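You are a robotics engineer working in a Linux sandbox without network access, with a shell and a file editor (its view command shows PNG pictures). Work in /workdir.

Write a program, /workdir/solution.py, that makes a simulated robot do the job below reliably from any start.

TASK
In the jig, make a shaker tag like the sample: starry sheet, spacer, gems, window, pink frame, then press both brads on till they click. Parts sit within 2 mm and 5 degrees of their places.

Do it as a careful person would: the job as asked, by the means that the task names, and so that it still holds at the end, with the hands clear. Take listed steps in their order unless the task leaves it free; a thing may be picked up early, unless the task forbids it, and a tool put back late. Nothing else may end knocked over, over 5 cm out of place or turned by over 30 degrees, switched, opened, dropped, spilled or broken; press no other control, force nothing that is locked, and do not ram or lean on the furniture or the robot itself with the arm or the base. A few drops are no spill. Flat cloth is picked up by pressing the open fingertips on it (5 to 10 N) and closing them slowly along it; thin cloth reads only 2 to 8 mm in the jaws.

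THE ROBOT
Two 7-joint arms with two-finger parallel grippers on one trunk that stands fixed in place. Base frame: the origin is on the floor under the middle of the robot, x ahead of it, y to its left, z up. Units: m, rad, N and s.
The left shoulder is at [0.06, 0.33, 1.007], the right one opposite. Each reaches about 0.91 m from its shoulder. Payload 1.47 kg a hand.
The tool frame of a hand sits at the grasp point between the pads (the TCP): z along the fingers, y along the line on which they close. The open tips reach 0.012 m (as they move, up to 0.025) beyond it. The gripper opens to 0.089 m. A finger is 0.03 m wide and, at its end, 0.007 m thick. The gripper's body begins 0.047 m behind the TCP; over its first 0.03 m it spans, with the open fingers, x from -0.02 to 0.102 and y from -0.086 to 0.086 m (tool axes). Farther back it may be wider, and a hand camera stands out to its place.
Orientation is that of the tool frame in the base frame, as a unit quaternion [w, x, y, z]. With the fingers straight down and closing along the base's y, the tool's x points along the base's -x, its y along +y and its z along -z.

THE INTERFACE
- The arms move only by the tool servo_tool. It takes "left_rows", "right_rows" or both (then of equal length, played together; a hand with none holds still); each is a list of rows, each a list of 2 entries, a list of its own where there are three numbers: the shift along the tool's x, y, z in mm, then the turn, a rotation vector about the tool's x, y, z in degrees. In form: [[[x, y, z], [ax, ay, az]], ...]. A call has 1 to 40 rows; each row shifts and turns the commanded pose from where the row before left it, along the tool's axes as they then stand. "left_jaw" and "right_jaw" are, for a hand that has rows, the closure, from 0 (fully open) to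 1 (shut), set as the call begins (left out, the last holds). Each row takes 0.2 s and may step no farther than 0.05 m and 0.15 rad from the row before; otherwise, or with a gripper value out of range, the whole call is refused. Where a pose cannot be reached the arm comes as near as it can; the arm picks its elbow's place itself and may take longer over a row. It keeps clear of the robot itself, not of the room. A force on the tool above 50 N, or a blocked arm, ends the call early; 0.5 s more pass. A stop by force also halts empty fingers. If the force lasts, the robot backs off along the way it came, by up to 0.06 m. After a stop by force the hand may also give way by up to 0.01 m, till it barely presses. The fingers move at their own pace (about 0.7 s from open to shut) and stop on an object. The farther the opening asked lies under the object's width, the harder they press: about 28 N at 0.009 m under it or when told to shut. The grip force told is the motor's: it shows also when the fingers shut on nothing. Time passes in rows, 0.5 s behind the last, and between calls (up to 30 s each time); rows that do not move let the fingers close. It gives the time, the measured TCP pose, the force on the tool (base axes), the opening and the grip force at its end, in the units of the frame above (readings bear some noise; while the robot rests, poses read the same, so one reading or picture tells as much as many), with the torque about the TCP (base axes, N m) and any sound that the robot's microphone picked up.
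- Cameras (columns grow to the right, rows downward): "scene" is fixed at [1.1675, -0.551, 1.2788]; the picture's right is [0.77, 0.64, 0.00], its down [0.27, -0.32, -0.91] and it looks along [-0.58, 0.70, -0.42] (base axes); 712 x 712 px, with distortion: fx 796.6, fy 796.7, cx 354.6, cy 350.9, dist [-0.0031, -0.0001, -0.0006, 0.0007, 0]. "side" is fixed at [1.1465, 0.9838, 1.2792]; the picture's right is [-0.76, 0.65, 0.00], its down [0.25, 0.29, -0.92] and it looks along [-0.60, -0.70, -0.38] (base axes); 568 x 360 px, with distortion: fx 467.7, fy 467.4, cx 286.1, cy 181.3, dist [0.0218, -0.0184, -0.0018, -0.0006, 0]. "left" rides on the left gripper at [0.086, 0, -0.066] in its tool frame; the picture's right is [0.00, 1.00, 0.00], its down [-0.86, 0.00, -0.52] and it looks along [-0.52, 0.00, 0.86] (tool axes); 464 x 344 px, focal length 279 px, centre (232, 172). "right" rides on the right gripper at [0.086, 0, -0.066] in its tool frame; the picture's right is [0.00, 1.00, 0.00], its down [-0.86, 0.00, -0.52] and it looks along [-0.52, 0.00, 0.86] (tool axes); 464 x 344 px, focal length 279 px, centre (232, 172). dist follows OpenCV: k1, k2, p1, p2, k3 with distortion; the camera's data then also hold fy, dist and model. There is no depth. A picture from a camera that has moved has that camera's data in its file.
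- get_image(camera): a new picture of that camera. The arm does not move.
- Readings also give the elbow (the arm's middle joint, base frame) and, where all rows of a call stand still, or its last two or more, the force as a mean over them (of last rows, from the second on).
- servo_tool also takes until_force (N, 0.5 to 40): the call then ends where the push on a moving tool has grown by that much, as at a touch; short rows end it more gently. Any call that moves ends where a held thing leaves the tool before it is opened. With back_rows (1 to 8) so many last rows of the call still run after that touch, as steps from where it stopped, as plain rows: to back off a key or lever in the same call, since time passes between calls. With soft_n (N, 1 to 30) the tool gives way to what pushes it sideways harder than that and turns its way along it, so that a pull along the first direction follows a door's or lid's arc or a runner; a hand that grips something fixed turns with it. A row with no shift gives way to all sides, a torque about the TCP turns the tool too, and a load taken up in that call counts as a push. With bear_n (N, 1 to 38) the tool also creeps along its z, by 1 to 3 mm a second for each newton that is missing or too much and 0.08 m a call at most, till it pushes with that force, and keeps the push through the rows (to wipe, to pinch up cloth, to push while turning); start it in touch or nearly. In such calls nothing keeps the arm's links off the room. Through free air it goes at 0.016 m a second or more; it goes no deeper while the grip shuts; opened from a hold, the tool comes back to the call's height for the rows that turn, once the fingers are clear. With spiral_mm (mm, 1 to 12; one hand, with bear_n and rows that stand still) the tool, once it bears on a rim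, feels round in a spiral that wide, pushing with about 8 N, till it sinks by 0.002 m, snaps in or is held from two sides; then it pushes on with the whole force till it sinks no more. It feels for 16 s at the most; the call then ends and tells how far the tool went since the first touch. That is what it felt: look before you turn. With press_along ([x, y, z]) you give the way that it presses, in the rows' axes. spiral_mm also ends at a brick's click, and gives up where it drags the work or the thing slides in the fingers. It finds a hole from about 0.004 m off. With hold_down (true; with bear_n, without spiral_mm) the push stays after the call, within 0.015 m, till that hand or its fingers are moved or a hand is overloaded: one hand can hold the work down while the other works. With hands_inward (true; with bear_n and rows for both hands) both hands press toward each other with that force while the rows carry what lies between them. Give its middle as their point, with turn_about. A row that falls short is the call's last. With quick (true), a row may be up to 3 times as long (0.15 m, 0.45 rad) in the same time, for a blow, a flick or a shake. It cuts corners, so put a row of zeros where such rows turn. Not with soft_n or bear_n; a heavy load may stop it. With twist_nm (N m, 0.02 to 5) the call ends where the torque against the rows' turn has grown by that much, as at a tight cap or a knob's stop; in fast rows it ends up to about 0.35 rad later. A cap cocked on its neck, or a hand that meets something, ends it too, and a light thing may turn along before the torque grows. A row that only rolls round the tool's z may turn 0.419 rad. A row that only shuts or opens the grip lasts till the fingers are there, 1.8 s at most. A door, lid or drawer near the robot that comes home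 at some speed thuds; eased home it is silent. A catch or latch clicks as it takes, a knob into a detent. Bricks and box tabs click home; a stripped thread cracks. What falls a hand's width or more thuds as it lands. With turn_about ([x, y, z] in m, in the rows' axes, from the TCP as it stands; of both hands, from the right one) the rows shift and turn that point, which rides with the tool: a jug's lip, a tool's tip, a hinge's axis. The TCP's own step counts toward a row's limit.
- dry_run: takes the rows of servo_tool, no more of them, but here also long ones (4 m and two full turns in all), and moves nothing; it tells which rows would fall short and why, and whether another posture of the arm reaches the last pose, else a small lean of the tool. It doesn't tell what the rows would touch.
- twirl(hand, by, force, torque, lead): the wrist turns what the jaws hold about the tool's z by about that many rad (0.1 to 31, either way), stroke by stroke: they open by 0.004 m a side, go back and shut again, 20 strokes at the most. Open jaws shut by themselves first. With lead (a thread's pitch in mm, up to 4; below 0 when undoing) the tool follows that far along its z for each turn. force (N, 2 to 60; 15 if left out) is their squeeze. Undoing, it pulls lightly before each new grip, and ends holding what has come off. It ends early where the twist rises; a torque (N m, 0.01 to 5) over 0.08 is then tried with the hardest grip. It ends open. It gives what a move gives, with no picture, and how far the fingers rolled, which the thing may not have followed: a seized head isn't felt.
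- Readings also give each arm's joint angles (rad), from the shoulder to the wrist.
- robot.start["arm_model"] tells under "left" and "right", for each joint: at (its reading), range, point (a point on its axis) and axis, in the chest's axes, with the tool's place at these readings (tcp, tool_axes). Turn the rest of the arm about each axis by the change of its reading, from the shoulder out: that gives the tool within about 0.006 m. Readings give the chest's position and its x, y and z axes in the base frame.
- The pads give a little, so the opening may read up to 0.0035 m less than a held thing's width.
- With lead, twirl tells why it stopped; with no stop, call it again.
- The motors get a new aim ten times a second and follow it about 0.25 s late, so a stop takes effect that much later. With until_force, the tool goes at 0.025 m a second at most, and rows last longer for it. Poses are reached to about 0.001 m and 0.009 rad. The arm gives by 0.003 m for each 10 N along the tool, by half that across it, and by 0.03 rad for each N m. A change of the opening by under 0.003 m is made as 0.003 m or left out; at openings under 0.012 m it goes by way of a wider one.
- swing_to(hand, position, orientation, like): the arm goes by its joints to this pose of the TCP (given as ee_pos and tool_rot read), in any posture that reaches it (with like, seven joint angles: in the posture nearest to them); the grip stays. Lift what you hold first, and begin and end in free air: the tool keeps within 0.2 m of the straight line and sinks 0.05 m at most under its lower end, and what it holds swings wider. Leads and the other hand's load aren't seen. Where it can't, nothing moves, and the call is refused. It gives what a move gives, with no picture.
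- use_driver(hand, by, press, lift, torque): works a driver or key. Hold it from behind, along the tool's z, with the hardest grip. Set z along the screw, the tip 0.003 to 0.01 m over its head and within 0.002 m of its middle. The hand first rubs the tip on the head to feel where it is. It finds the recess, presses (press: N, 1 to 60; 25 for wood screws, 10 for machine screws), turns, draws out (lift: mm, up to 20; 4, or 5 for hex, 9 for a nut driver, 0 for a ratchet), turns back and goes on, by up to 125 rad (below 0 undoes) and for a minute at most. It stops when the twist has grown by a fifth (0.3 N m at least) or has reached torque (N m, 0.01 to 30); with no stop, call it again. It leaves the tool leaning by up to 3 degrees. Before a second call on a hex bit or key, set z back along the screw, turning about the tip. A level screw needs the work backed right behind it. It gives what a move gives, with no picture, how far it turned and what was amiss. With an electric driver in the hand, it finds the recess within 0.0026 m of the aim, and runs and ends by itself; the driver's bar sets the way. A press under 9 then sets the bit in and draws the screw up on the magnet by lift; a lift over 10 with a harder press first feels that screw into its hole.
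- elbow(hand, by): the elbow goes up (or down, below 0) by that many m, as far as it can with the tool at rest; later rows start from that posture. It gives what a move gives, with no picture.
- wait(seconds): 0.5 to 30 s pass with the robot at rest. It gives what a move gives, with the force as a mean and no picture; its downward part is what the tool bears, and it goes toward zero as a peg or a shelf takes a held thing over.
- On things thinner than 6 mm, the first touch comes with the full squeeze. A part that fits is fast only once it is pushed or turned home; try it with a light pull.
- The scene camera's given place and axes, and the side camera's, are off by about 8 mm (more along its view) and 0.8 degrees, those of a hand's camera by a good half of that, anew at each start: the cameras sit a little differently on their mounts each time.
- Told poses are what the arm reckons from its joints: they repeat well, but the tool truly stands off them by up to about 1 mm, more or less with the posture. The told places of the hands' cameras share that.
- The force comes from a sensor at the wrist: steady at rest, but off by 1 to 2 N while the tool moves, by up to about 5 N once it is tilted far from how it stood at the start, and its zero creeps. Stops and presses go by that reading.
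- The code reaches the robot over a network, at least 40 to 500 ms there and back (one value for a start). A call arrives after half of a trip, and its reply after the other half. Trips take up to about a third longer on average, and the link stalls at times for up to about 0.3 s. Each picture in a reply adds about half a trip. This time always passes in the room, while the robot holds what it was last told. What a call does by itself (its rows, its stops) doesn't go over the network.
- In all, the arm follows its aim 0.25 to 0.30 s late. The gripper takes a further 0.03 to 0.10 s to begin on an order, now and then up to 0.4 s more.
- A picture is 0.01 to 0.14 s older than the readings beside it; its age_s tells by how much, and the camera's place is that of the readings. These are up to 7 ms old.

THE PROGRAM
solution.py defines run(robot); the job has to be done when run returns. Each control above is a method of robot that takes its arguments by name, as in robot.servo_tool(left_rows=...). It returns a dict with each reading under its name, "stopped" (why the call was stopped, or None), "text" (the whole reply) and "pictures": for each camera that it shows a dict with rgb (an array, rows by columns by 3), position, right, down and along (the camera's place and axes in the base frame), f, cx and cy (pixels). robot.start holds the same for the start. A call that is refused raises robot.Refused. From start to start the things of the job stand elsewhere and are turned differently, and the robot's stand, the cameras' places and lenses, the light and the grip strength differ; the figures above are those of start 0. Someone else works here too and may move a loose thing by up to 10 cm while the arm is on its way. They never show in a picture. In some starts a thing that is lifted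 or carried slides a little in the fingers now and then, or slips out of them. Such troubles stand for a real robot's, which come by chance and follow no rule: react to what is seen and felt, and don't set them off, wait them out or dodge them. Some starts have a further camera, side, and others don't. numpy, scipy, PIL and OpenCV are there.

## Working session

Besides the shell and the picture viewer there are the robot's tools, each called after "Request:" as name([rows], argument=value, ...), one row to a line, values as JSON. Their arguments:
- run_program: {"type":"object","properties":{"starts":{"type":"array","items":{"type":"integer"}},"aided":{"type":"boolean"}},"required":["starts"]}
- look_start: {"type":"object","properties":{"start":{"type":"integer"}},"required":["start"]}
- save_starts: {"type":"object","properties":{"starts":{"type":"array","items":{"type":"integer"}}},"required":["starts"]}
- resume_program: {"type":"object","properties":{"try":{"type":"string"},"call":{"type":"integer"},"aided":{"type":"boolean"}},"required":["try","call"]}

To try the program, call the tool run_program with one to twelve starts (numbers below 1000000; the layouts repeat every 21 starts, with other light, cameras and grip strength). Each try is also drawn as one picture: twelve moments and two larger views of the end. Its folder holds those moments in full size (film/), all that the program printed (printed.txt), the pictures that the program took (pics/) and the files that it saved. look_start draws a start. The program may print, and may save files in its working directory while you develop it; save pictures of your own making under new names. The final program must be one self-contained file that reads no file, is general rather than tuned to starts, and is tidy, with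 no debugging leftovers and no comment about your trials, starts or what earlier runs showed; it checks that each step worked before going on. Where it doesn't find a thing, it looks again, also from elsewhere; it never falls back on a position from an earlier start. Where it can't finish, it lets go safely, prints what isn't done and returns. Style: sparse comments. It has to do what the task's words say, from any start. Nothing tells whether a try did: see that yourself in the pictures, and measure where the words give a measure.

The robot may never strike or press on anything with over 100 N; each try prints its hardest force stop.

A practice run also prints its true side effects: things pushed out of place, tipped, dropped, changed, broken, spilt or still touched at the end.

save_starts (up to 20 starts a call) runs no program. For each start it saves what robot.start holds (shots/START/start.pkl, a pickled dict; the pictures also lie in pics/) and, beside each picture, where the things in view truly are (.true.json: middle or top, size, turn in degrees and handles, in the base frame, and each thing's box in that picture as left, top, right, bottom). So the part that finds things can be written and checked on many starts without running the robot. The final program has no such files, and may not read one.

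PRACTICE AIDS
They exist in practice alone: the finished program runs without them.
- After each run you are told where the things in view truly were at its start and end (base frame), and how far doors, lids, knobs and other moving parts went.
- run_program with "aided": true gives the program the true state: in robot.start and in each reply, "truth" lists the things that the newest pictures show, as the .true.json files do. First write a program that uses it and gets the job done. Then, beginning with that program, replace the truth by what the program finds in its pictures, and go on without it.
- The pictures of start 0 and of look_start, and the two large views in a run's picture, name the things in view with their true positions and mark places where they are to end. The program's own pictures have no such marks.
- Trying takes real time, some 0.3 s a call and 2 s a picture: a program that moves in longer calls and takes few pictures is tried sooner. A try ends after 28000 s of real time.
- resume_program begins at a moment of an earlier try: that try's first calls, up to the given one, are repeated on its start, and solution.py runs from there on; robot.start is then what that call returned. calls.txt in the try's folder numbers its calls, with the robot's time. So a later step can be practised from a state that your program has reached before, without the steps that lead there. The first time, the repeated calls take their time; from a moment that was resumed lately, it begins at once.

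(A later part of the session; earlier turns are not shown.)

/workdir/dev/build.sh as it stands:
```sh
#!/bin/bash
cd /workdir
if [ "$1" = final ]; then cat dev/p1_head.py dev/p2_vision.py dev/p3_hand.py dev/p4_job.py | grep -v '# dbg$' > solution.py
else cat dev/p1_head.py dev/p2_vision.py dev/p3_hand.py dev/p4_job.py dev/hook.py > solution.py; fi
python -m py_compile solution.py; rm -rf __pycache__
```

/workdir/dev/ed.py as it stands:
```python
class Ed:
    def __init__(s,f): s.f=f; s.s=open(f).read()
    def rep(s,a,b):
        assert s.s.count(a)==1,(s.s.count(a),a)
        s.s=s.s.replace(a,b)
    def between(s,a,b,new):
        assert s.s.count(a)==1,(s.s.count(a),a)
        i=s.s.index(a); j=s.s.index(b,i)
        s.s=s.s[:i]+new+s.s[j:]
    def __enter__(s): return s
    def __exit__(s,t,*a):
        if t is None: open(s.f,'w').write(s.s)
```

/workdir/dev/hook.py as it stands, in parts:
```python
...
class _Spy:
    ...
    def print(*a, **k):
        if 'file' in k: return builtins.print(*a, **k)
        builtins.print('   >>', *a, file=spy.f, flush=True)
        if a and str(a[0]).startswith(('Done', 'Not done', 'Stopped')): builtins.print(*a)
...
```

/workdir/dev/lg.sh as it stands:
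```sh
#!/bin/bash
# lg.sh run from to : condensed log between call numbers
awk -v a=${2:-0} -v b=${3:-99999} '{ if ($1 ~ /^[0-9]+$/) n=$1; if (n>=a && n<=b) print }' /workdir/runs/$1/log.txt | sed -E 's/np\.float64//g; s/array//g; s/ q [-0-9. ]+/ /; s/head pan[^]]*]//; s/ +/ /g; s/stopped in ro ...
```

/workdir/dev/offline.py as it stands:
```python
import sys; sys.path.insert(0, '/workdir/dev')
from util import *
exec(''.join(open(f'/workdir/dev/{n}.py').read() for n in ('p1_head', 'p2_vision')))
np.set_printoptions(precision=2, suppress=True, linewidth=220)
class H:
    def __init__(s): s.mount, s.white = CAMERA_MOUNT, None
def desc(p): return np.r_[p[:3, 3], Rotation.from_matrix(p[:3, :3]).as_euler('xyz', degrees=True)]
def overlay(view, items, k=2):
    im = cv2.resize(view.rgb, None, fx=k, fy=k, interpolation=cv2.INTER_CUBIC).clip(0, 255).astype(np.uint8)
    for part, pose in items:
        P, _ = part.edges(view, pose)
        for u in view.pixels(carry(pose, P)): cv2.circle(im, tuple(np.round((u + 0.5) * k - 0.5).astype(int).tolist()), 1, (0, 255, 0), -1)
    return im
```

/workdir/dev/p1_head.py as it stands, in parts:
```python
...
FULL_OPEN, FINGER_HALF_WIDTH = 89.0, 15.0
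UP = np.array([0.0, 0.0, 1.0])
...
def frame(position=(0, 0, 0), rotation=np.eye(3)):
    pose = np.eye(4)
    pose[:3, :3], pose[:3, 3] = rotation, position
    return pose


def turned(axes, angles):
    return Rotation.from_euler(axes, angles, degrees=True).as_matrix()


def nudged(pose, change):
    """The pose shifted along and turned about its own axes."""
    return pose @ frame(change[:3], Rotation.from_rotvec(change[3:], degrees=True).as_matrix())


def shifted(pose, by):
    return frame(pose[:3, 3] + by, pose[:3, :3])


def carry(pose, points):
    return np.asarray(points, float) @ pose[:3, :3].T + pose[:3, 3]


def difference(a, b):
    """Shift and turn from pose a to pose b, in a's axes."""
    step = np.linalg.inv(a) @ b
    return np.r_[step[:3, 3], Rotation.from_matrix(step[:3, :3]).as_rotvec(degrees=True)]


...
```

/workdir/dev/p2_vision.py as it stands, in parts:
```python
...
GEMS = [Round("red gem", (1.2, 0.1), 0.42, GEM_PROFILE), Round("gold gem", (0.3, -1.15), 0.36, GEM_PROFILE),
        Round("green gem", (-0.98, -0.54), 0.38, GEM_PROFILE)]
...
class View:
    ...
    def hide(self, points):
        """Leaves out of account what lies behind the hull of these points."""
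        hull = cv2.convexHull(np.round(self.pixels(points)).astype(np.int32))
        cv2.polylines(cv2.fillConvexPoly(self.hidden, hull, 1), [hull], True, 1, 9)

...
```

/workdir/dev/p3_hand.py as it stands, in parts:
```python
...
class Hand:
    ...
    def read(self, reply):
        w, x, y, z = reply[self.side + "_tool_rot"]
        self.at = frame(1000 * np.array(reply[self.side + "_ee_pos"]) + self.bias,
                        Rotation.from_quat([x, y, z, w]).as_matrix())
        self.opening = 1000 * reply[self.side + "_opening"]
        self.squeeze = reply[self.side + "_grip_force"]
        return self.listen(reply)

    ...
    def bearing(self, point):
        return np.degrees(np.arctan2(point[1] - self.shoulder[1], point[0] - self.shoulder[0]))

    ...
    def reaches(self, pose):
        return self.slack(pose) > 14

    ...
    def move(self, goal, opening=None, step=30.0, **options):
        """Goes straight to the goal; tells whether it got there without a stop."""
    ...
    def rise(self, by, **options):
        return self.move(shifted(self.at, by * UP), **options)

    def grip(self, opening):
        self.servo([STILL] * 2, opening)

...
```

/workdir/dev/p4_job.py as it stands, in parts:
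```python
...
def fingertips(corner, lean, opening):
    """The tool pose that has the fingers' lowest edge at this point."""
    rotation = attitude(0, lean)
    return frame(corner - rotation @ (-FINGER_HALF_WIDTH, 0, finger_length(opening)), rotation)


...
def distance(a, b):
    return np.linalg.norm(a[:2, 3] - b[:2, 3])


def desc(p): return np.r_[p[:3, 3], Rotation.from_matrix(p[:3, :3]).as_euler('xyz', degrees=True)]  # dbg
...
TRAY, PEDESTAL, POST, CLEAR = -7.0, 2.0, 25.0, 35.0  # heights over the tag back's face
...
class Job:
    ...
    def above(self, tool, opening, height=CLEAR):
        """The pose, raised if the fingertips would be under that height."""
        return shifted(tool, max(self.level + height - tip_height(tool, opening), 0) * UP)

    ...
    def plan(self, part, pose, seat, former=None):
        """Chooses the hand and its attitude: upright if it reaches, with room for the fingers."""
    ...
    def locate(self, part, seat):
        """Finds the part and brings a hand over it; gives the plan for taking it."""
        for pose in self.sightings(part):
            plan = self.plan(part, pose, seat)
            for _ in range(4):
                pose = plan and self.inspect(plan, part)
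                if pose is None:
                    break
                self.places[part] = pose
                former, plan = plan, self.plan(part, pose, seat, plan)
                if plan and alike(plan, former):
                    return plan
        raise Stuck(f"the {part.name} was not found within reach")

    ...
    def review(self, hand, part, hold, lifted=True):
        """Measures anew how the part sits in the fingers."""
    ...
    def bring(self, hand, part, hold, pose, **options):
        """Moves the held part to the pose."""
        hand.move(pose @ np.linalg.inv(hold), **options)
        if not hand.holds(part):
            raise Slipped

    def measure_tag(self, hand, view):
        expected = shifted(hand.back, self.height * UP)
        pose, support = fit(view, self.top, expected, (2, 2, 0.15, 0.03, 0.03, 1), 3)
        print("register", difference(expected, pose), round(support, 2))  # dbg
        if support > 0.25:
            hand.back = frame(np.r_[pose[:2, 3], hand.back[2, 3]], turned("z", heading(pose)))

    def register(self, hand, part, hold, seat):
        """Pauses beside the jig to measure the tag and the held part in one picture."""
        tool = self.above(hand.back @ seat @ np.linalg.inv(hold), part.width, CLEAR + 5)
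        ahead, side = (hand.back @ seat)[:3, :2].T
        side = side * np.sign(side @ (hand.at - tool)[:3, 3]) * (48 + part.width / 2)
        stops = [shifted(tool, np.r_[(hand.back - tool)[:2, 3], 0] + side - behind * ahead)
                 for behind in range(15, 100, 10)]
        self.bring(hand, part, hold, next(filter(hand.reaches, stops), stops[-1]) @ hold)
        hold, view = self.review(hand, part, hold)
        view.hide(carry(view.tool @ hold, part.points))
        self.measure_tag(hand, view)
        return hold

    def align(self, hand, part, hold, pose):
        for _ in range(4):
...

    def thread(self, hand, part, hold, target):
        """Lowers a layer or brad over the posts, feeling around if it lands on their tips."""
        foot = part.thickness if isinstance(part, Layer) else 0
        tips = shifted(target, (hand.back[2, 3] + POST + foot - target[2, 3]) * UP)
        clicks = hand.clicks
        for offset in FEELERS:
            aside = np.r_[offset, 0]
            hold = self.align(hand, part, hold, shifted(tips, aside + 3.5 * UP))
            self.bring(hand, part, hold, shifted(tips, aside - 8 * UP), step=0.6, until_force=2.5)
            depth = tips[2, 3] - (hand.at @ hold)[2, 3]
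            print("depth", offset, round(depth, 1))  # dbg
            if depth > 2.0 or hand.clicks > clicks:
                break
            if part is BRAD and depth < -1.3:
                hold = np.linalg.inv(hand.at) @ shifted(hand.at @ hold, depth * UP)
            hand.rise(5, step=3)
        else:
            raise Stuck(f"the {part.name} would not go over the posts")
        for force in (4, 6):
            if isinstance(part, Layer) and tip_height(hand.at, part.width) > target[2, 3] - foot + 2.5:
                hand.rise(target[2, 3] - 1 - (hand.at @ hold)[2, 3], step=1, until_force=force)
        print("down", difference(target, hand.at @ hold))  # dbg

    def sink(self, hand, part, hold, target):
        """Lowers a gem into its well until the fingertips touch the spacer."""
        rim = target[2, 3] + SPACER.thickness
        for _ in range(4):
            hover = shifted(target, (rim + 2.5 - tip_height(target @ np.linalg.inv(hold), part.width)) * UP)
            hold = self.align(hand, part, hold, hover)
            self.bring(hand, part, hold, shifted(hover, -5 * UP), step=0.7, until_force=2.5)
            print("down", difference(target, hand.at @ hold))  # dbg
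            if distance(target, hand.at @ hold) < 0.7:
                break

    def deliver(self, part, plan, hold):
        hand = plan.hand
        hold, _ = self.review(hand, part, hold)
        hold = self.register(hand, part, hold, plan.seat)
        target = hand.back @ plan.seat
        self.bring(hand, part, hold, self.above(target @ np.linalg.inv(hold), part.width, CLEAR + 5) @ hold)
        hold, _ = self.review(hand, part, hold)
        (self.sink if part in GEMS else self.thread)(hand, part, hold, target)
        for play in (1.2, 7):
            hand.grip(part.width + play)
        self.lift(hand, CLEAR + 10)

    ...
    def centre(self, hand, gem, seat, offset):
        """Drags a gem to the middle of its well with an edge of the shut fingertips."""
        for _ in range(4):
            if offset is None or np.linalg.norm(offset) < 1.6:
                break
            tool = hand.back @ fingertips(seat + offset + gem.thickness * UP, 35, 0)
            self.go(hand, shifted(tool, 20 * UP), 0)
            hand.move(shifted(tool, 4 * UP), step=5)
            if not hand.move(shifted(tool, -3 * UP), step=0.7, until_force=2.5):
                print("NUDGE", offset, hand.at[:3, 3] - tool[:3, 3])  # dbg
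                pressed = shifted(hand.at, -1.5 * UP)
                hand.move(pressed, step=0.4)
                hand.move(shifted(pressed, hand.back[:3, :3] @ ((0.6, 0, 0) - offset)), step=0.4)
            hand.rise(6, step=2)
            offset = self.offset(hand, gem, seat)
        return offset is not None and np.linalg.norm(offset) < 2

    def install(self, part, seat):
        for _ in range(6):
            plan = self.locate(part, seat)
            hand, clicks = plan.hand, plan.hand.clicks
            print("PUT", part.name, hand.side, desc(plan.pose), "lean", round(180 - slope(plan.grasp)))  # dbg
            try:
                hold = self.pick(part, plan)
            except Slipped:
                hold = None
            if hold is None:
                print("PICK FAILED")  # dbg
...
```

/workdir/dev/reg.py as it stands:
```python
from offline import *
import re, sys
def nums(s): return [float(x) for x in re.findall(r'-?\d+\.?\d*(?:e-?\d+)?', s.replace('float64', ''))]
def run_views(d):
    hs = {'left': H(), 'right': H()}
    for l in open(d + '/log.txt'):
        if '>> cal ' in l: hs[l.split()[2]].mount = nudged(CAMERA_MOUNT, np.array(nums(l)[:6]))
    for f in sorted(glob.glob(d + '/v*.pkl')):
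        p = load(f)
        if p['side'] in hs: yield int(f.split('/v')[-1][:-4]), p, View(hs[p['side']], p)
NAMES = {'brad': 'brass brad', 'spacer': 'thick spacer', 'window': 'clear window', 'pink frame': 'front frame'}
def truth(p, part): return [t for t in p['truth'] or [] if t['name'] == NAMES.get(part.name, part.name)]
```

```bash
cd /workdir/dev && python - <<'E'
from ed import Ed
with Ed('p4_job.py') as e:
    e.between('    def sink(','    def deliver(','''    def sink(self, hand, part, hold, seat):
        """Lowers a gem into its well until the fingertips touch the spacer."""
        for _ in range(5):
            tool = self.above(hand.back @ seat @ np.linalg.inv(hold), part.width, self.height + 2.5)
            self.bring(hand, part, hold, tool @ hold, step=5)
            hand.rise(-5, step=0.7, until_force=2.5)
            hold = self.compare(hand, part, hold)
            print("down", difference(hand.back @ seat, hand.at @ hold))  # dbg
            if distance(hand.back @ seat, hand.at @ hold) < 0.6:
                break
            hand.rise(2.5)

''')
    e.rep('''    def register(self, hand, part, hold, seat):
        """Pauses beside the jig to measure the tag and the held part in one picture."""
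''','''    def compare(self, hand, part, hold):
        """Measures the tag and the held part in one picture."""
        hold, view = self.review(hand, part, hold)
        view.hide(carry(view.tool @ hold, part.points))
        self.measure_tag(hand, view)
        return hold

    def approach(self, hand, part, hold, seat):
        """Carries the part over its seat, with a pause beside the jig from where the tag is in sight."""
''')
    e.rep('''        hold, view = self.review(hand, part, hold)
        view.hide(carry(view.tool @ hold, part.points))
        self.measure_tag(hand, view)
        return hold

    def align''','''        hold = self.compare(hand, part, hold)
        tool = self.above(hand.back @ seat @ np.linalg.inv(hold), part.width, CLEAR + 5)
        self.bring(hand, part, hold, tool @ hold)
        return self.review(hand, part, hold)[0]

    def align''')
    e.between('''        hold = self.register(hand''','''        for play in''','''        hold = self.approach(hand, part, hold, plan.seat)
        (self.sink if part in GEMS else self.thread)(hand, part, hold, plan.seat)
''')
    e.rep('''    def thread(self, hand, part, hold, target):''','''    def thread(self, hand, part, hold, seat):''')
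    e.rep('''        foot = part.thickness if isinstance(part, Layer) else 0
''','''        target, foot = hand.back @ seat, part.thickness if isinstance(part, Layer) else 0
''')
    e.rep('''        for _ in range(4):
            if offset is None or np.linalg.norm(offset) < 1.6:''','''        for _ in range(6):
            if offset is None or np.linalg.norm(offset) < 1.2:''')
    e.rep('((0.6, 0, 0) - offset)','((0.9, 0, 0) - offset)')
E
./build.sh; grep -l "out of reach" ../runs/021*/log.txt; ./lg.sh 021_start31 327 340 | cut -c1-260;  ./lg.sh 021_start30 327 340 | cut -c1-260; grep -h "out of reach" ../runs/021*/log.txt | cut -c150-500
```

```text
../runs/021_start30/log.txt
327 servo l t401 659.8 311.3 790.7 F [-0.2, -0.5, 0.7] o56.0 g23 {'jaw': 0.47}
328 servo l t403 659.0 311.2 833.7 F [-0.1, -0.5, -0.9] o56.0 g23 
330 IMG left
 >> hold change [-0.48 0.1 -0.32 0.36 -0.23 0.12] 0.78
331 servo l t407 673.5 146.6 834.8 F [0.1, -0.7, -0.6] o56.0 g23 
333 IMG left
 >> hold change [-0.01 0.03 0.02 -0.44 -0.09 -0.04] 0.75
 >> register [ 0.75 0.1 -0.22 0.01 -0.01 -0.14] 0.49
334 servo l t410 687.4 68.2 834.2 F [0.0, -0.7, -0.6] o56.0 g24 
336 IMG left
 >> hold change [0.06 0.02 0.06 0.27 0.04 0.02] 0.76
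337 servo l t413 687.5 69.9 818.3 F [0.1, -0.5, -0.5] o56.0 g23 
339 IMG left
 >> hold change [-0.03 0.02 0.01 -0.04 -0.13 -0. ] 0.76
 >> align [0.14 0.48 0.05 0.21 0.08 0. ]
340 servo l t418 687.6 69.9 807.4 F [0.3, -0.6, 0.2] o56.0 g23 {'until_force': 2.5} row 20 : FORCE
 >> depth [0. 0.] 7.2
 >> down [0.23 0.6 1.75 0.29 0.1 0.03]
327 IMG left
 >> RESULT brad [ 0.05 -0.23 1. 0. 0. 0. ] 0.5 True
 >> PRESS left 8
328 servo l t401 760.5 115.3 847.9 F [-0.3, 0.5, -0.2] o0.0 g23 {'jaw': 1.0}
329 servo l t402 761.4 114.2 834.1 F [-0.2, 0.4, -0.2] o0.0 g23 
331 IMG left
332 servo l t406 761.1 115.1 828.5 F [-0.3, 0.5, 0.1] o0.0 g23 {'until_force': 3} row 9 : FORCE
 >> touch 0.054526233288811454
333 servo l t409 761.6 115.2 828.2 F [-1.3, 0.8, 14.9] o0.0 g22 {'bear_n': 15, 'soft_n': 2, 'press_along': [-0.14002036761748896, -0.004937846754686247, 0.990136310980306
 >> bear 15 [ 0.65 0.4 -0.25]
334 servo l t411 761.6 114.8 827.2 F [-1.8, 1.0, 24.3] o0.0 g22 {'bear_n': 25, 'soft_n': 2, 'press_along': [-0.13551804952637134, -0.0015931056152970156, 0.99077359687623
 >> bear 25 [ 0.65 -0. -1.25]
335 servo l t414 762.7 114.7 825.8 F [3.0, 0.2, 31.5] o0.0 g22 {'bear_n': 32, 'soft_n': 2, 'press_along': [-0.10087888728986069, 0.0011829250473870574, 0.9948980102440108
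 >> bear 32 [ 1.75 -0.1 -2.65]
336 servo l t415 760.0 115.8 825.8 F [5.7, -1.4, 11.9] o0.0 g22 {'bear_n': 2, 'soft_n': 2, 'press_along': [-0.062167284219158625, 0.0034342919148127584, 0.998059835085982
337 servo l t416 757.6 116.4 825.6 F [3.5, -0.9, 7.7] o0.0 g22 left hand out of reach, approached as far as the arm can: row 2 (row 2: the arm is stretched; short by 0.00
 >> spot brad [(([ 608.25, -194.62, 763.6 ]), 0.97), (([ 666.02, -211.26, 763.6 ]), 0.95), (([758.6 , 127.04, 763.6 ]), 0.16)]
 >> spot brad [(([707.51, 294.62, 763.6 ]), 0.35)]
338 servo l t417 754.0 117.7 835.7 F [-0.1, 0.5, 0.0] o0.0 g22 left hand out of reach, approached as far as the arm can: row 3 (row 3: the arm is stretched; short by 0.00
339 swing l t420 517.9 519.8 980.6 F [0.0, 0.3, 0.2] o0.0 g23 
340 swing r t422 608.6 -222.7 888.8 F [-0.4, 0.3, 0.2] o88.9 g0 
84219158625, 0.0034342919148127584, 0.9980598350859821]} left hand out of reach, approached as far as the arm can: row 3 (row 3: the arm is stretched; short by 0.0 m and 0.0 rad)
can: row 2 (row 2: the arm is stretched; short by 0.007 m and 0.0 rad)
can: row 3 (row 3: the arm is stretched; short by 0.009 m and 0.0 rad)
```

```bash
cd /workdir/dev && cat > pr.py <<'E'
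from reg import *
rows=[]
for d in sorted(sum((glob.glob(f'/workdir/runs/{a}*') for a in sys.argv[1:]),[])):
    L=open(d+'/log.txt').read().split('\n'); cur=None
    for i,l in enumerate(L):
        if '>> PRESS' in l: cur=[int(l.split()[-1]),d.split('/')[-1][:3]+':'+d.split('start')[-1],'']; rows.append(cur)
        if '>> touch' in l: p0=np.array(nums(L[i-1].split(' t',1)[1])[1:4])
        if cur and 'bear_n' in l:
            w=nums(l.split(' t',1)[1]); pa=nums(l.split('press_along')[1])[0]
            cur[2]+=' | %.1f %.1f F%.0f %.0f %.0f L%.0f'%(*(np.array(w[1:3])-p0[:2]),*w[4:7],-np.degrees(np.arcsin(pa)))+''.join(k for k in ('snap','blocked','reach') if k in l)
for r in sorted(rows)[::int(os.environ.get('K',1))]: print(*r)
E
K=2 python pr.py 018 020 021; grep -h blocked ../runs/020_start17/log.txt | cut -c1-420
```

```text
0 018:1  | 0.5 -0.3 F-1 0 16 L0 | 0.2 -0.2 F-1 1 25 L1 | -0.2 0.0 F0 1 32 L1snap | -4.6 1.9 F2 -1 3 L2
0 018:10  | 1.4 -1.3 F0 -0 13 L0snap | -1.2 0.1 F1 -2 3 L1
0 018:13  | 0.6 -0.4 F-2 1 14 L0 | 0.4 -0.1 F-1 0 25 L1snap | -2.9 1.9 F1 -1 3 L1
0 018:3  | 1.2 -0.7 F-0 -0 15 L-0 | 1.1 -0.6 F-2 1 26 L0 | 0.6 -0.5 F-1 -0 32 L1snap | -4.2 1.6 F1 -1 3 L1
0 018:7  | 1.5 -0.7 F-1 2 15 L-0 | 0.8 -0.5 F-2 1 26 L1snap | -2.4 1.2 F2 -1 3 L1
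0 020:15  | 0.8 -0.8 F-1 -0 15 L0 | 0.5 -0.9 F-1 1 26 L1snap | -2.6 0.6 F2 -1 2 L1
0 020:17  | 0.4 0.5 F-1 -1 15 L-0 | -0.1 0.4 F-1 -1 25 L1snap | -3.8 -1.6 F1 0 3 L1
0 020:5  | 0.6 -0.1 F-2 3 15 L-0snap | -2.5 0.8 F-1 2 2 L1
0 021:22  | 0.5 -0.2 F-2 1 15 L0 | 0.3 0.3 F-1 0 25 L1snap | -3.9 2.6 F0 -0 3 L1
0 021:23  | 1.0 -0.1 F-0 0 14 L-0snap | -0.6 0.5 F1 -0 2 L1
0 021:25  | 2.0 -1.3 F-3 1 16 L-0 | 1.7 -1.3 F-2 0 26 L1 | 1.3 -1.0 F-1 0 32 L1snap | -4.1 1.7 F1 -2 3 L1
0 021:27  | 1.2 0.2 F-2 0 15 L0 | 0.8 0.0 F-2 -1 26 L0snap | -2.7 -2.6 F2 2 2 L1
0 021:29  | 0.6 0.2 F-2 -1 14 L-0 | 0.1 0.0 F-1 -0 24 L1snap | -2.9 -1.6 F2 1 2 L2
0 021:31  | 1.0 -0.6 F-1 -0 14 L-0 | 0.5 -0.7 F-2 0 25 L1snap | -3.1 1.5 F0 -2 3 L1
8 018:6  | 1.3 0.7 F-1 -0 14 L8snap | -0.5 0.1 F-0 1 2 L8
8 020:15  | 0.5 0.0 F-1 -0 14 L8 | 0.3 0.0 F1 -0 25 L7snap | -2.3 0.6 F2 -1 3 L6
8 020:19  | 1.4 -1.0 F-1 1 15 L8snap | -0.9 0.0 F2 -0 2 L8
8 021:21  | 1.0 -0.2 F-2 1 15 L8 | 1.4 -0.3 F0 0 24 L8snap | -1.8 1.1 F1 -1 2 L6
8 021:27  | 1.0 0.7 F1 0 13 L8snap | -0.9 0.0 F2 1 2 L8
10 018:10  | 0.5 -0.4 F0 0 15 L10 | 1.3 -0.5 F-0 0 25 L10 | 1.5 -0.2 F2 -0 32 L9snap | 0.1 0.8 F8 -3 15 L7reach
10 021:24  | 0.9 -0.3 F0 -0 14 L10 | 0.9 -0.5 F-0 0 24 L10snap | -1.1 0.7 F2 -1 2 L9
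12 021:31  | 1.5 -0.1 F-2 -0 14 L12snap | -0.4 0.4 F1 -2 2 L12
14 018:13  | 0.4 0.2 F-2 0 14 L14snap | -1.2 1.0 F1 -0 2 L14
16 021:23  | 0.5 0.0 F-2 1 15 L16 | 0.7 0.0 F-0 0 25 L16snap | -2.0 0.7 F0 -0 3 L15
22 018:7  | 0.8 -0.1 F-1 1 14 L22 | 0.9 0.0 F-0 0 24 L22snap | -1.7 1.1 F1 -1 3 L23
24 020:17  | 0.7 0.3 F-2 -0 14 L24 | 0.6 0.2 F-2 -1 25 L25 | 0.9 0.2 F0 0 0 L25snapblocked | 1.0 0.1 F1 -0 2 L25
422 servo r t579 805.0 -28.6 829.6 F [0.4, 0.2, 0.4] o0.0 g18 q 0.3 1.1 0.1 0.9 -0.1 0.7 0.0 {'bear_n': 32, 'soft_n': 2, 'press_along': [-0.42492918413524666, -0.0033955619725055397, 0.90522022659077]} heard: snap stops so far: 1 stopped in row 10 (right hand): the arm was blocked; the commanded pose is now the measured one
```

```bash
cd /workdir/dev && python - <<'E'
from ed import Ed
with Ed('p4_job.py') as e:
    e.between('''            for lean in (0, *range(8, 50, 2)):''','''        _, hand, tool = min(options''','''            for lean in (0, *range(14, 56, 2)):
                # Under load a leaning hand rolls upright, so it needs reach to spare.
                tool, rolled = (frame(head, turned("z", hand.bearing(head)))
                                @ fingertips(np.array([-0.5 if lean else -FINGER_HALF_WIDTH, 0, 0]), each, 0)
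                                for each in (lean, max(lean - 7, 0)))
                if all(hand.reaches(shifted(rolled, up * UP)) for up in (-45, 25)):
                    options.append((lean + np.linalg.norm(head - hand.shoulder) / 100, hand, tool))
''')
E
cat > drop.py <<'E'


import random as _rn
_bring = Job.bring
_dropped = collections.Counter()
def _drop_bring(self, hand, part, hold, pose, **options):
    seed = int(1e4 * abs(hand.robot.start['right_ee_pos'][0])) + int(np.sum(hand.robot.start['pictures']['scene']['rgb'][::50, ::50]))
    rn = _rn.Random(seed + len(self.undone))
    key = len(self.undone)
    leg, f = rn.choice([0, 0, 1]), rn.uniform(0.1, 1.0)
    if WHICH(part, _rn.Random(seed), key) and _dropped[key] == leg:
        goal = pose @ np.linalg.inv(hold)
        mid = nudged(hand.at, f * difference(hand.at, goal)); mid[:3, 3] = hand.at[:3, 3] + f * (goal - hand.at)[:3, 3]
        hand.move(mid); hand.grip(part.width + 3); hand.grip(part.pinch)
        print('DROPPED', part.name, leg, round(f, 2), desc(hand.at @ hold))
        _dropped[key] += 1
        raise Slipped
    _dropped[key] += 1
    _bring(self, hand, part, hold, pose, **options)
Job.bring = _drop_bring
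E
cat > bdrop.sh <<'E'
#!/bin/bash
cd /workdir/dev; (cat p1_head.py p2_vision.py p3_hand.py p4_job.py drop.py; echo "WHICH = lambda part, rn, key: $1"; cat hook.py) > ../solution.py
E
chmod +x bdrop.sh; ./bdrop.sh "isinstance(part, Round)"
```

```text
(no output)
```

Request:
run_program(starts=[34,35,36,37], aided=true)

```text
start 34: the program ran to its end; ended at 726 s after 488 calls; force stops 0; side effects: none; picture: runs/022_start34/film.png
truly, at the start (base frame, m): starry sheet middle [0.678, -0.257, 0.773], turned -96.0 degrees; thick spacer middle [0.665, 0.313, 0.778], turned -73.0 degrees; clear window middle [0.688, -0.168, 0.773], turned -96.0 degrees; front frame middle [0.692, 0.227, 0.773], turned -73.0 degrees; red gem middle [0.661, 0.141, 0.768], turned -73.0 degrees; gold gem middle [0.766, 0.173, 0.768], turned -73.0 degrees; green gem middle [0.713, 0.157, 0.768], turned -73.0 degrees; brass brad middle [0.64, -0.327, 0.769], turned -96.0 degrees; brass brad middle [0.7, -0.333, 0.769], turned -96.0 degrees; tag back middle [0.701, 0.02, 0.78], turned -90.0 degrees; tag jig middle [0.695, 0.02, 0.764], turned -90.0 degrees; gem tray middle [0.687, 0.241, 0.765], turned -73.0 degrees; brad tray middle [0.68, -0.242, 0.765], turned -96.0 degrees
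truly, at the end (base frame, m): starry sheet middle [0.69, 0.019, 0.771], turned -90.0 degrees; thick spacer middle [0.69, 0.019, 0.778], turned -90.0 degrees; clear window middle [0.69, 0.019, 0.785], turned -90.0 degrees; front frame middle [0.69, 0.019, 0.787], turned -90.0 degrees; red gem middle [0.726, 0.021, 0.777], turned -27.0 degrees; gold gem middle [0.691, 0.02, 0.777], turned -82.0 degrees; green gem middle [0.656, 0.02, 0.777], turned -16.0 degrees; brass brad middle [0.685, -0.113, 0.765], turned -81.0 degrees; brass brad middle [0.701, -0.333, 0.769], turned -96.0 degrees; gem tray middle [0.688, 0.241, 0.765], turned -73.0 degrees; brad tray middle [0.681, -0.242, 0.765], turned -96.0 degrees; paper sheet middle [0.881, 0.555, 0.761], its own corners [[0.86, 0.682, 0.759], [0.757, 0.588, 0.759], [0.902, 0.428, 0.762], [1.005, 0.522, 0.762]], 100% lying open; paper sheet middle [0.884, 0.56, 0.761], its own corners [[0.86, 0.686, 0.759], [0.759, 0.59, 0.759], [0.907, 0.433, 0.762], [1.009, 0.529, 0.762]], 100% lying open
truly, parts that move: cover of the winter card turns from 0 (shut) to 170 (open) degrees: -0 at the start, -0 to -0 on the way, -0 at the end; press cover plate turns from 0 (shut) to 108 (open) degrees: 0 at the start, 0 to 0 on the way, 0 at the end; press bed slides from 0 (shut) to 250 (open) mm: 0 at the start, 0 to 0 on the way, 0 at the end
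Stopped: the brad could not be put in its place.
Not done: brad, brad.

start 35: the program ran to its end; ended at 504 s after 371 calls; force stops 0; side effects: none; picture: runs/022_start35/film.png
truly, at the start (base frame, m): starry sheet middle [0.632, -0.278, 0.773], turned -62.0 degrees; thick spacer middle [0.577, 0.268, 0.778], turned -56.0 degrees; clear window middle [0.589, -0.199, 0.773], turned -62.0 degrees; front frame middle [0.628, 0.194, 0.773], turned -56.0 degrees; red gem middle [0.623, 0.103, 0.768], turned -56.0 degrees; gold gem middle [0.714, 0.165, 0.768], turned -56.0 degrees; green gem middle [0.669, 0.134, 0.768], turned -56.0 degrees; brass brad middle [0.641, -0.356, 0.769], turned -62.0 degrees; brass brad middle [0.693, -0.328, 0.769], turned -62.0 degrees; brad tray middle [0.625, -0.265, 0.765], turned -62.0 degrees
truly, at the end (base frame, m): starry sheet middle [0.64, -0.03, 0.771], turned -90.0 degrees; thick spacer middle [0.639, -0.03, 0.778], turned -90.0 degrees; clear window middle [0.589, -0.199, 0.773], turned -62.0 degrees; front frame middle [0.628, 0.194, 0.773], turned -56.0 degrees; red gem middle [0.674, -0.029, 0.777], turned -163.0 degrees; gold gem middle [0.638, -0.029, 0.777], turned -10.0 degrees; green gem middle [0.666, 0.079, 0.764], turned -87.0 degrees; brass brad middle [0.641, -0.356, 0.769], turned -62.0 degrees; brass brad middle [0.693, -0.328, 0.769], turned -62.0 degrees; brad tray middle [0.625, -0.265, 0.765], turned -62.0 degrees; paper sheet middle [0.831, 0.505, 0.761], its own corners [[0.81, 0.632, 0.759], [0.707, 0.538, 0.759], [0.852, 0.378, 0.762], [0.955, 0.472, 0.762]], 100% lying open; paper sheet middle [0.834, 0.51, 0.761], its own corners [[0.81, 0.636, 0.759],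 [0.709, 0.54, 0.759], [0.857, 0.383, 0.762], [0.959, 0.479, 0.762]], 100% lying open; gem tray middle [0.62, 0.206, 0.765], turned -56.0 degrees
truly, parts that move: cover of the winter card turns from 0 (shut) to 170 (open) degrees: -0 at the start, -0 to -0 on the way, -0 at the end; press crank turns from 0 (shut) to 1800 (open) degrees: 0 at the start, 0 to 0 on the way, 0 at the end; press cover plate turns from 0 (shut) to 108 (open) degrees: 0 at the start, 0 to 0 on the way, 0 at the end; press bed slides from 0 (shut) to 250 (open) mm: 0 at the start, 0 to 0 on the way, 0 at the end
Stopped: the green gem could not be put in its place.
Not done: green gem, window, pink frame, brad, brad.

start 36: the program ran to its end; ended at 350 s after 186 calls; force stops 0; side effects: none; picture: runs/022_start36/film.png
truly, at the start (base frame, m): starry sheet middle [0.676, -0.116, 0.773], turned -97.0 degrees; thick spacer middle [0.661, 0.427, 0.778], turned -89.0 degrees; clear window middle [0.688, -0.026, 0.773], turned -97.0 degrees; front frame middle [0.663, 0.337, 0.773], turned -89.0 degrees; red gem middle [0.609, 0.262, 0.768], turned -89.0 degrees; gold gem middle [0.719, 0.265, 0.768], turned -89.0 degrees; green gem middle [0.664, 0.264, 0.768], turned -89.0 degrees; brass brad middle [0.637, -0.184, 0.769], turned -97.0 degrees; brass brad middle [0.697, -0.192, 0.769], turned -97.0 degrees; brad tray middle [0.678, -0.101, 0.765], turned -97.0 degrees; tag back middle [0.701, 0.12, 0.78], turned -90.0 degrees
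truly, at the end (base frame, m): starry sheet middle [0.69, 0.121, 0.771], turned -90.0 degrees; thick spacer middle [0.69, 0.121, 0.778], turned -90.0 degrees; clear window middle [0.688, -0.026, 0.773], turned -97.0 degrees; front frame middle [0.663, 0.337, 0.773], turned -89.0 degrees; red gem middle [0.644, 0.186, 0.764], turned -92.0 degrees; gold gem middle [0.719, 0.265, 0.768], turned -89.0 degrees; green gem middle [0.664, 0.264, 0.768], turned -89.0 degrees; brass brad middle [0.637, -0.184, 0.769], turned -97.0 degrees; brass brad middle [0.697, -0.192, 0.769], turned -97.0 degrees; gem tray middle [0.662, 0.352, 0.765], turned -89.0 degrees; paper sheet middle [0.881, 0.655, 0.761], its own corners [[0.86, 0.782, 0.759], [0.757, 0.688, 0.759], [0.902, 0.528, 0.762], [1.005, 0.622, 0.762]], 100% lying open; paper sheet middle [0.884, 0.66, 0.761], its own corners [[0.86, 0.786, 0.759], [0.759, 0.69, 0.759], [0.907, 0.533, 0.762], [1.009, 0.629, 0.762]], 100% lying open
truly, parts that move: press cover plate turns from 0 (shut) to 108 (open) degrees: 0 at the start, 0 to 0 on the way, 0 at the end; press bed slides from 0 (shut) to 250 (open) mm: 0 at the start, 0 to 0 on the way, 0 at the end; cover of the winter card turns from 0 (shut) to 170 (open) degrees: -0 at the start, -0 to -0 on the way, -0 at the end
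Stopped: the red gem could not be put in its place.
Not done: red gem, gold gem, green gem, window, pink frame, brad, brad.

start 37: the program ran to its end; ended at 319 s after 193 calls; force stops 1, the hardest at 50 N; side effects: none; picture: runs/022_start37/film.png
truly, at the start (base frame, m): starry sheet middle [0.651, -0.091, 0.773], turned -103.0 degrees; thick spacer middle [0.722, 0.474, 0.778], turned -101.0 degrees; clear window middle [0.672, -0.004, 0.773], turned -103.0 degrees; front frame middle [0.705, 0.386, 0.773], turned -101.0 degrees; red gem middle [0.637, 0.324, 0.768], turned -101.0 degrees; gold gem middle [0.746, 0.304, 0.768], turned -101.0 degrees; green gem middle [0.691, 0.314, 0.768], turned -101.0 degrees; brass brad middle [0.606, -0.155, 0.769], turned -103.0 degrees; brass brad middle [0.664, -0.169, 0.769], turned -103.0 degrees; brad tray middle [0.655, -0.077, 0.765], turned -103.0 degrees; tag back middle [0.701, 0.17, 0.78], turned -90.0 degrees; tag jig middle [0.695, 0.17, 0.764], turned -90.0 degrees
truly, at the end (base frame, m): starry sheet middle [0.69, 0.17, 0.771], turned -90.0 degrees; thick spacer middle [0.69, 0.17, 0.778], turned -90.0 degrees; clear window middle [0.672, -0.004, 0.773], turned -103.0 degrees; front frame middle [0.706, 0.389, 0.773], turned -101.0 degrees; red gem middle [0.689, 0.274, 0.764], turned -107.0 degrees; gold gem middle [0.746, 0.307, 0.768], turned -101.0 degrees; green gem middle [0.692, 0.317, 0.768], turned -101.0 degrees; brass brad middle [0.606, -0.155, 0.769], turned -103.0 degrees; brass brad middle [0.664, -0.169, 0.769], turned -103.0 degrees; gem tray middle [0.709, 0.403, 0.765], turned -101.0 degrees; tag back middle [0.701, 0.17, 0.78], turned -90.0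 degrees; tag jig middle [0.695, 0.17, 0.764], turned -90.0 degrees
truly, parts that move: press cover plate turns from 0 (shut) to 108 (open) degrees: 0 at the start, 0 to 0 on the way, 0 at the end; press bed slides from 0 (shut) to 250 (open) mm: 0 at the start, 0 to 0 on the way, 0 at the end; cover of the winter card turns from 0 (shut) to 170 (open) degrees: -0 at the start, -0 to -0 on the way, -0 at the end
Stopped: the red gem could not be put in its place.
Not done: red gem, gold gem, green gem, window, pink frame, brad, brad.
```

```bash
cd /workdir/dev && python summ.py 022 | grep -vE "starry|spacer|window|pink" | cut -c1-220; ./lg.sh 022_start37 118 160
```

```text
== 022_start34
 call 689.2 18.6 770.5 -0.0 e1.00 calr 690.2 17.9 770.3 -0.3 e1.00 S
127 red ge l L9 flT0.64 !140 DROPPED red gem 0 0.36 [674.18 116.68 810.11   0.1 !140 SLIPPED
151 red ge l L9 flT-0.58 h158(-1.2 0.0 0.0 s0.48) g(0.6 0.7 -0.1 0.3 s0.79) g(-0.4 0.0 -0.4 0.1 s0.41) dn(0.1 0.0 10.7) g(0.2 0.1 -0.0 -0.2 s0.79) R(1.2 0.1 0.0 s0.71)
183 gold g l L6 flT-0.79 g(0.2 0.1 -0.1 0.1 s0.84) !199 DROPPED gold gem 1 0.74 [692.98  34.34 808.34   0. !199 SLIPPED g(-0.4 -0.1 0.2 -0.1 s0.88) R(1.0 -4.1 0.0 s0.42) g(0.2 0.1 -0.1 0.0 s0.94) R(1.7 -4.0 0.0 s0.39) g(
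231 gold g l L3 flT-0.87 h238(-1.0 0.1 0.0 s0.44) g(0.3 -0.1 0.0 -0.0 s0.80) g(-0.2 -0.1 -0.4 0.1 s0.55) dn(-0.1 0.6 9.0) g(-0.3 0.2 -0.3 -0.0 s0.52) dn(0.5 -0.1 9.2) g(-0.6 -0.6 0.0 0.1 s0.95) R(2.7 1.1 0.0 s0.79) !265 
278 green  l L0 flT0.21 g(0.2 0.2 -0.1 0.1 s0.70) !294 DROPPED green gem 1 0.81 [662.68  30.44 807.28  -0 !294 SLIPPED g(-0.1 -0.0 0.0 -0.1 s0.80) R(-3.1 -3.8 0.0 s0.36) g(-0.1 -0.3 0.1 0.0 s0.79) R(-2.0 -4.4 0.0 s0.36) 
314 green  l L0 flT2.59 h321(0.9 -0.1 -0.0 s0.58) g(0.1 -0.0 -0.3 0.0 s0.71) h334(1.2 0.4 0.0 s0.40) g(-0.5 0.5 -0.5 0.1 s0.53) dn(2.2 0.3 8.1) h339(-1.0 -0.2 0.0 s0.50) g(0.0 -0.3 -0.4 0.0 s0.54) dn(-1.1 -0.9 8.3) g(0.2
417 brad r r L18 flT0.33 !430 DROPPED brad 0 0.73 [ 684.75 -116.92  809.87    0. !430 SLIPPED
438 brad r r L18 flT5.94 !441 BLOCKED !441 PICK FAILED
449 brad r r L18 flT2.91 !452 BLOCKED !452 PICK FAILED
460 brad r r L18 flT2.94 !463 BLOCKED !463 PICK FAILED
471 brad r r L18 flT2.94 !474 BLOCKED !474 PICK FAILED
482 brad r r L18 flT4.08 !485 BLOCKED !485 PICK FAILED !486 Stopped: the brad could not be put in its place. !488 Not done: brad, brad.
== 022_start35
 calr 637.5 -27.0 769.4 0.4 e1.00 call 639.1 -30.3 771.5 -0.0 e1.00 S S
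121 red ge l L3 flT0.71 h128(0.9 0.1 -0.0 s0.45) !134 DROPPED red gem 0 0.95 [643.71  33.56 808.68  -0.0 !134 SLIPPED
154 red ge l L3 flT-1.35 h161(-1.6 0.1 0.0 s0.52) g(0.3 -0.6 -0.1 0.0 s0.83) g(0.2 -0.4 -0.3 0.1 s0.33) dn(0.1 -0.4 9.4) g(-0.6 -0.3 -0.0 -0.1 s0.77) R(1.1 -3.7 0.0 s0.65) !183 NUDGE [ 1.06 -3.72  0.  ] [ 0.17  0.02 -0.7
206 gold g l L0 flT0.01 !219 DROPPED gold gem 0 0.47 [679.93 101.64 807.62   0. !219 SLIPPED
233 gold g l L9 flT5.52 !236 BLOCKED !236 PICK FAILED
246 gold g r L18 flT3.24 !249 BLOCKED !249 PICK FAILED
265 gold g l L15 flT1.71 h272(1.3 0.0 0.0 s0.39) g(0.4 0.1 -0.2 0.0 s0.83) h281(1.0 0.4 0.0 s0.29) g(-0.3 -0.2 -0.0 0.1 s0.53) dn(0.3 0.2 11.4) g(0.6 -0.5 -0.1 0.1 s0.93) R(-1.1 0.3 0.0 s0.77)
297 green  l L0 flT-0.41 !310 DROPPED green gem 0 0.72 [651.23  59.17 807.53  -0 !310 SLIPPED
321 green  l L0 flT5.34 !324 BLOCKED !324 PICK FAILED
332 green  l L0 flT6.48 !335 BLOCKED !335 PICK FAILED
343 green  l L0 flT3.72 !346 BLOCKED !346 PICK FAILED
354 green  l L0 flT6.83 !357 BLOCKED !357 PICK FAILED
== 022_start36
 call 689.3 119.7 771.5 0.1 e1.00 calr 689.0 121.1 770.6 0.0 e0.92 S
112 red ge l L0 flT-0.77 !125 DROPPED red gem 0 0.52 [651.13 219.63 807.31  -0.1 !125 SLIPPED
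136 red ge l L0 flT4.2 !139 BLOCKED !139 PICK FAILED
147 red ge l L0 flT4.96 !150 BLOCKED !150 PICK FAILED
158 red ge l L0 flT7.56 !161 BLOCKED !161 PICK FAILED
169 red ge l L0 flT6.6 !172 BLOCKED !172 PICK FAILED
== 022_start37
 call 689.2 168.3 770.6 0.1 e0.97 calr 688.7 169.8 770.6 -0.0 e1.00 S
115 red ge l L0 flT-0.4 !128 DROPPED red gem 0 0.96 [685.75 231.76 807.61  -0.1 !128 SLIPPED
139 red ge l L0 flT2.56 !144 PICK FAILED
152 red ge l L0 flT3.51 !155 BLOCKED !155 PICK FAILED
163 red ge l L0 flT6.82 !166 BLOCKED !166 PICK FAILED
174 red ge l L0 flT5.21 !177 BLOCKED !177 PICK FAILED
118 servo l t197 637.5 325.0 787.8 F [-0.2, -0.2, 0.6] o30.8 g0 {'until_force': 3} row 23 : FORCE
 >> floor True -0.4 763.5
119 servo l t198 636.6 324.0 791.0 F [-0.4, -0.1, 0.1] o30.8 g0 
120 servo l t200 637.5 323.8 791.6 F [-0.2, 0.0, 0.0] o19.6 g25 {'jaw': 0.89}
122 IMG left
 >> hold change [-0.33 -0.24 0. 0. -0. -0. ] 0.36
123 servo l t204 636.8 323.3 835.3 F [-0.3, 0.0, -0.1] o19.6 g25 
125 IMG left
 >> hold change [ 0.33 -0. -0. 0. -0. 0. ] 0.55
126 servo l t208 686.7 233.8 835.9 F [-0.4, 0.3, 0.0] o19.6 g25 
127 servo l t209 686.6 233.3 835.6 F [-0.4, 0.2, 0.1] o22.8 g0 {'jaw': 0.75}
128 servo l t210 686.6 233.3 835.6 F [-0.3, 0.2, 0.2] o9.6 g0 {'jaw': 0.89}
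 >> DROPPED red gem 0 0.96 [685.75 231.76 807.61 -0.13 -0.24 -13.13]
 >> SLIPPED
129 servo l t212 686.6 233.3 835.6 F [-0.3, 0.2, 0.1] o30.8 g0 {'jaw': 0.66}
130 servo l t213 686.8 233.3 839.9 F [-0.3, 0.0, -0.3] o30.8 g0 
 >> spot red gem []
 >> spot red gem [(([636.31, 322.41, 763.57]), 0.49)]
131 servo l t215 631.5 232.4 828.8 F [-0.3, -0.1, 0.3] o30.8 g0 {'jaw': 0.66}
133 IMG left
 >> spot red gem [(([687.72, 268.75, 763.88]), 0.31)]
134 servo l t218 633.8 275.4 829.9 F [-0.6, -0.1, 0.0] o30.8 g0 {'jaw': 0.66}
136 IMG left
 >> spot red gem [(([687.72, 269.04, 763.88]), 0.34), (([687.93, 269.15, 763.88]), 0.34)]
137 servo l t221 688.5 270.5 830.1 F [-0.7, 0.2, 0.2] o30.8 g0 {'jaw': 0.66}
139 IMG left
 >> spot red gem [(([689. , 269.31, 763.88]), 0.4), (([688.98, 269.46, 763.88]), 0.38)]
 >> triangulated [687.13 269.36 761.12] 0.29
 >> PUT red gem left [687.13 269.36 761.12 0. 0. -5.52] lean 0
140 servo l t224 688.0 270.9 829.6 F [-0.6, 0.1, 0.1] o30.8 g0 
141 servo l t226 687.9 271.1 809.3 F [-0.4, 0.0, 0.0] o30.8 g0 {'until_force': 4}
142 servo l t231 687.8 270.8 788.1 F [0.0, 0.5, 0.6] o30.8 g0 {'until_force': 3} row 20 : FORCE
 >> floor True 2.56 763.7
143 servo l t232 687.9 271.1 790.6 F [-0.3, 0.2, 0.1] o30.8 g0 
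144 servo l t234 688.6 270.7 794.1 F [-0.4, 0.2, 2.9] o10.0 g2 {'jaw': 0.89}
 >> PICK FAILED
145 servo l t236 687.8 270.8 791.5 F [-0.5, 0.2, -0.1] o30.8 g0 {'jaw': 0.66}
 >> spot red gem []
 >> spot red gem [(([636.31, 322.41, 763.57]), 0.49)]
146 servo l t237 688.2 271.0 829.9 F [-0.6, 0.2, -0.1] o30.8 g0 
147 servo l t239 632.8 276.0 829.7 F [-0.7, 0.1, -0.4] o30.8 g0 {'jaw': 0.66}
149 IMG left
 >> spot red gem [(([688.51, 273.13, 761.12]), 0.37), (([688.55, 273.24, 761.12]), 0.35)]
150 servo l t242 689.0 274.3 828.8 F [-0.6, 0.3, -0.2] o30.8 g0 {'jaw': 0.66}
152 IMG left
 >> spot red gem [(([689.02, 273.17, 761.12]), 0.44), (([689.1 , 273.22, 761.12]), 0.41)]
 >> triangulated [688.28 273.24 760. ] 0.05
 >> PUT red gem left [688.28 273.24 760. 0. 0. -5.16] lean 0
153 servo l t245 689.0 274.5 829.6 F [-0.2, 0.3, 0.3] o30.8 g0 
154 servo l t247 689.1 274.6 807.7 F [-0.5, 0.3, 0.1] o30.8 g0 {'until_force': 4}
155 servo l t252 689.1 274.3 787.8 F [-0.4, 0.0, 0.2] o30.8 g0 {'until_force': 3} row 19 : FORCE
 >> floor True 3.51 763.5
 >> BLOCKED
 >> PICK FAILED
156 servo l t253 689.2 274.3 787.8 F [-0.6, 0.2, 0.0] o30.8 g0 {'jaw': 0.66}
 >> spot red gem []
 >> spot red gem [(([636.31, 322.41, 763.57]), 0.49)]
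157 servo l t255 688.8 274.9 830.5 F [-0.4, 0.2, -0.1] o30.8 g0 
158 servo l t258 666.3 323.3 829.4 F [-0.6, 0.0, -0.2] o30.8 g0 {'jaw': 0.66}
160 IMG left
 >> spot red gem [(([688.96, 274.01, 760. ]), 0.45), (([688.63, 273.88, 760. ]), 0.45)]
```

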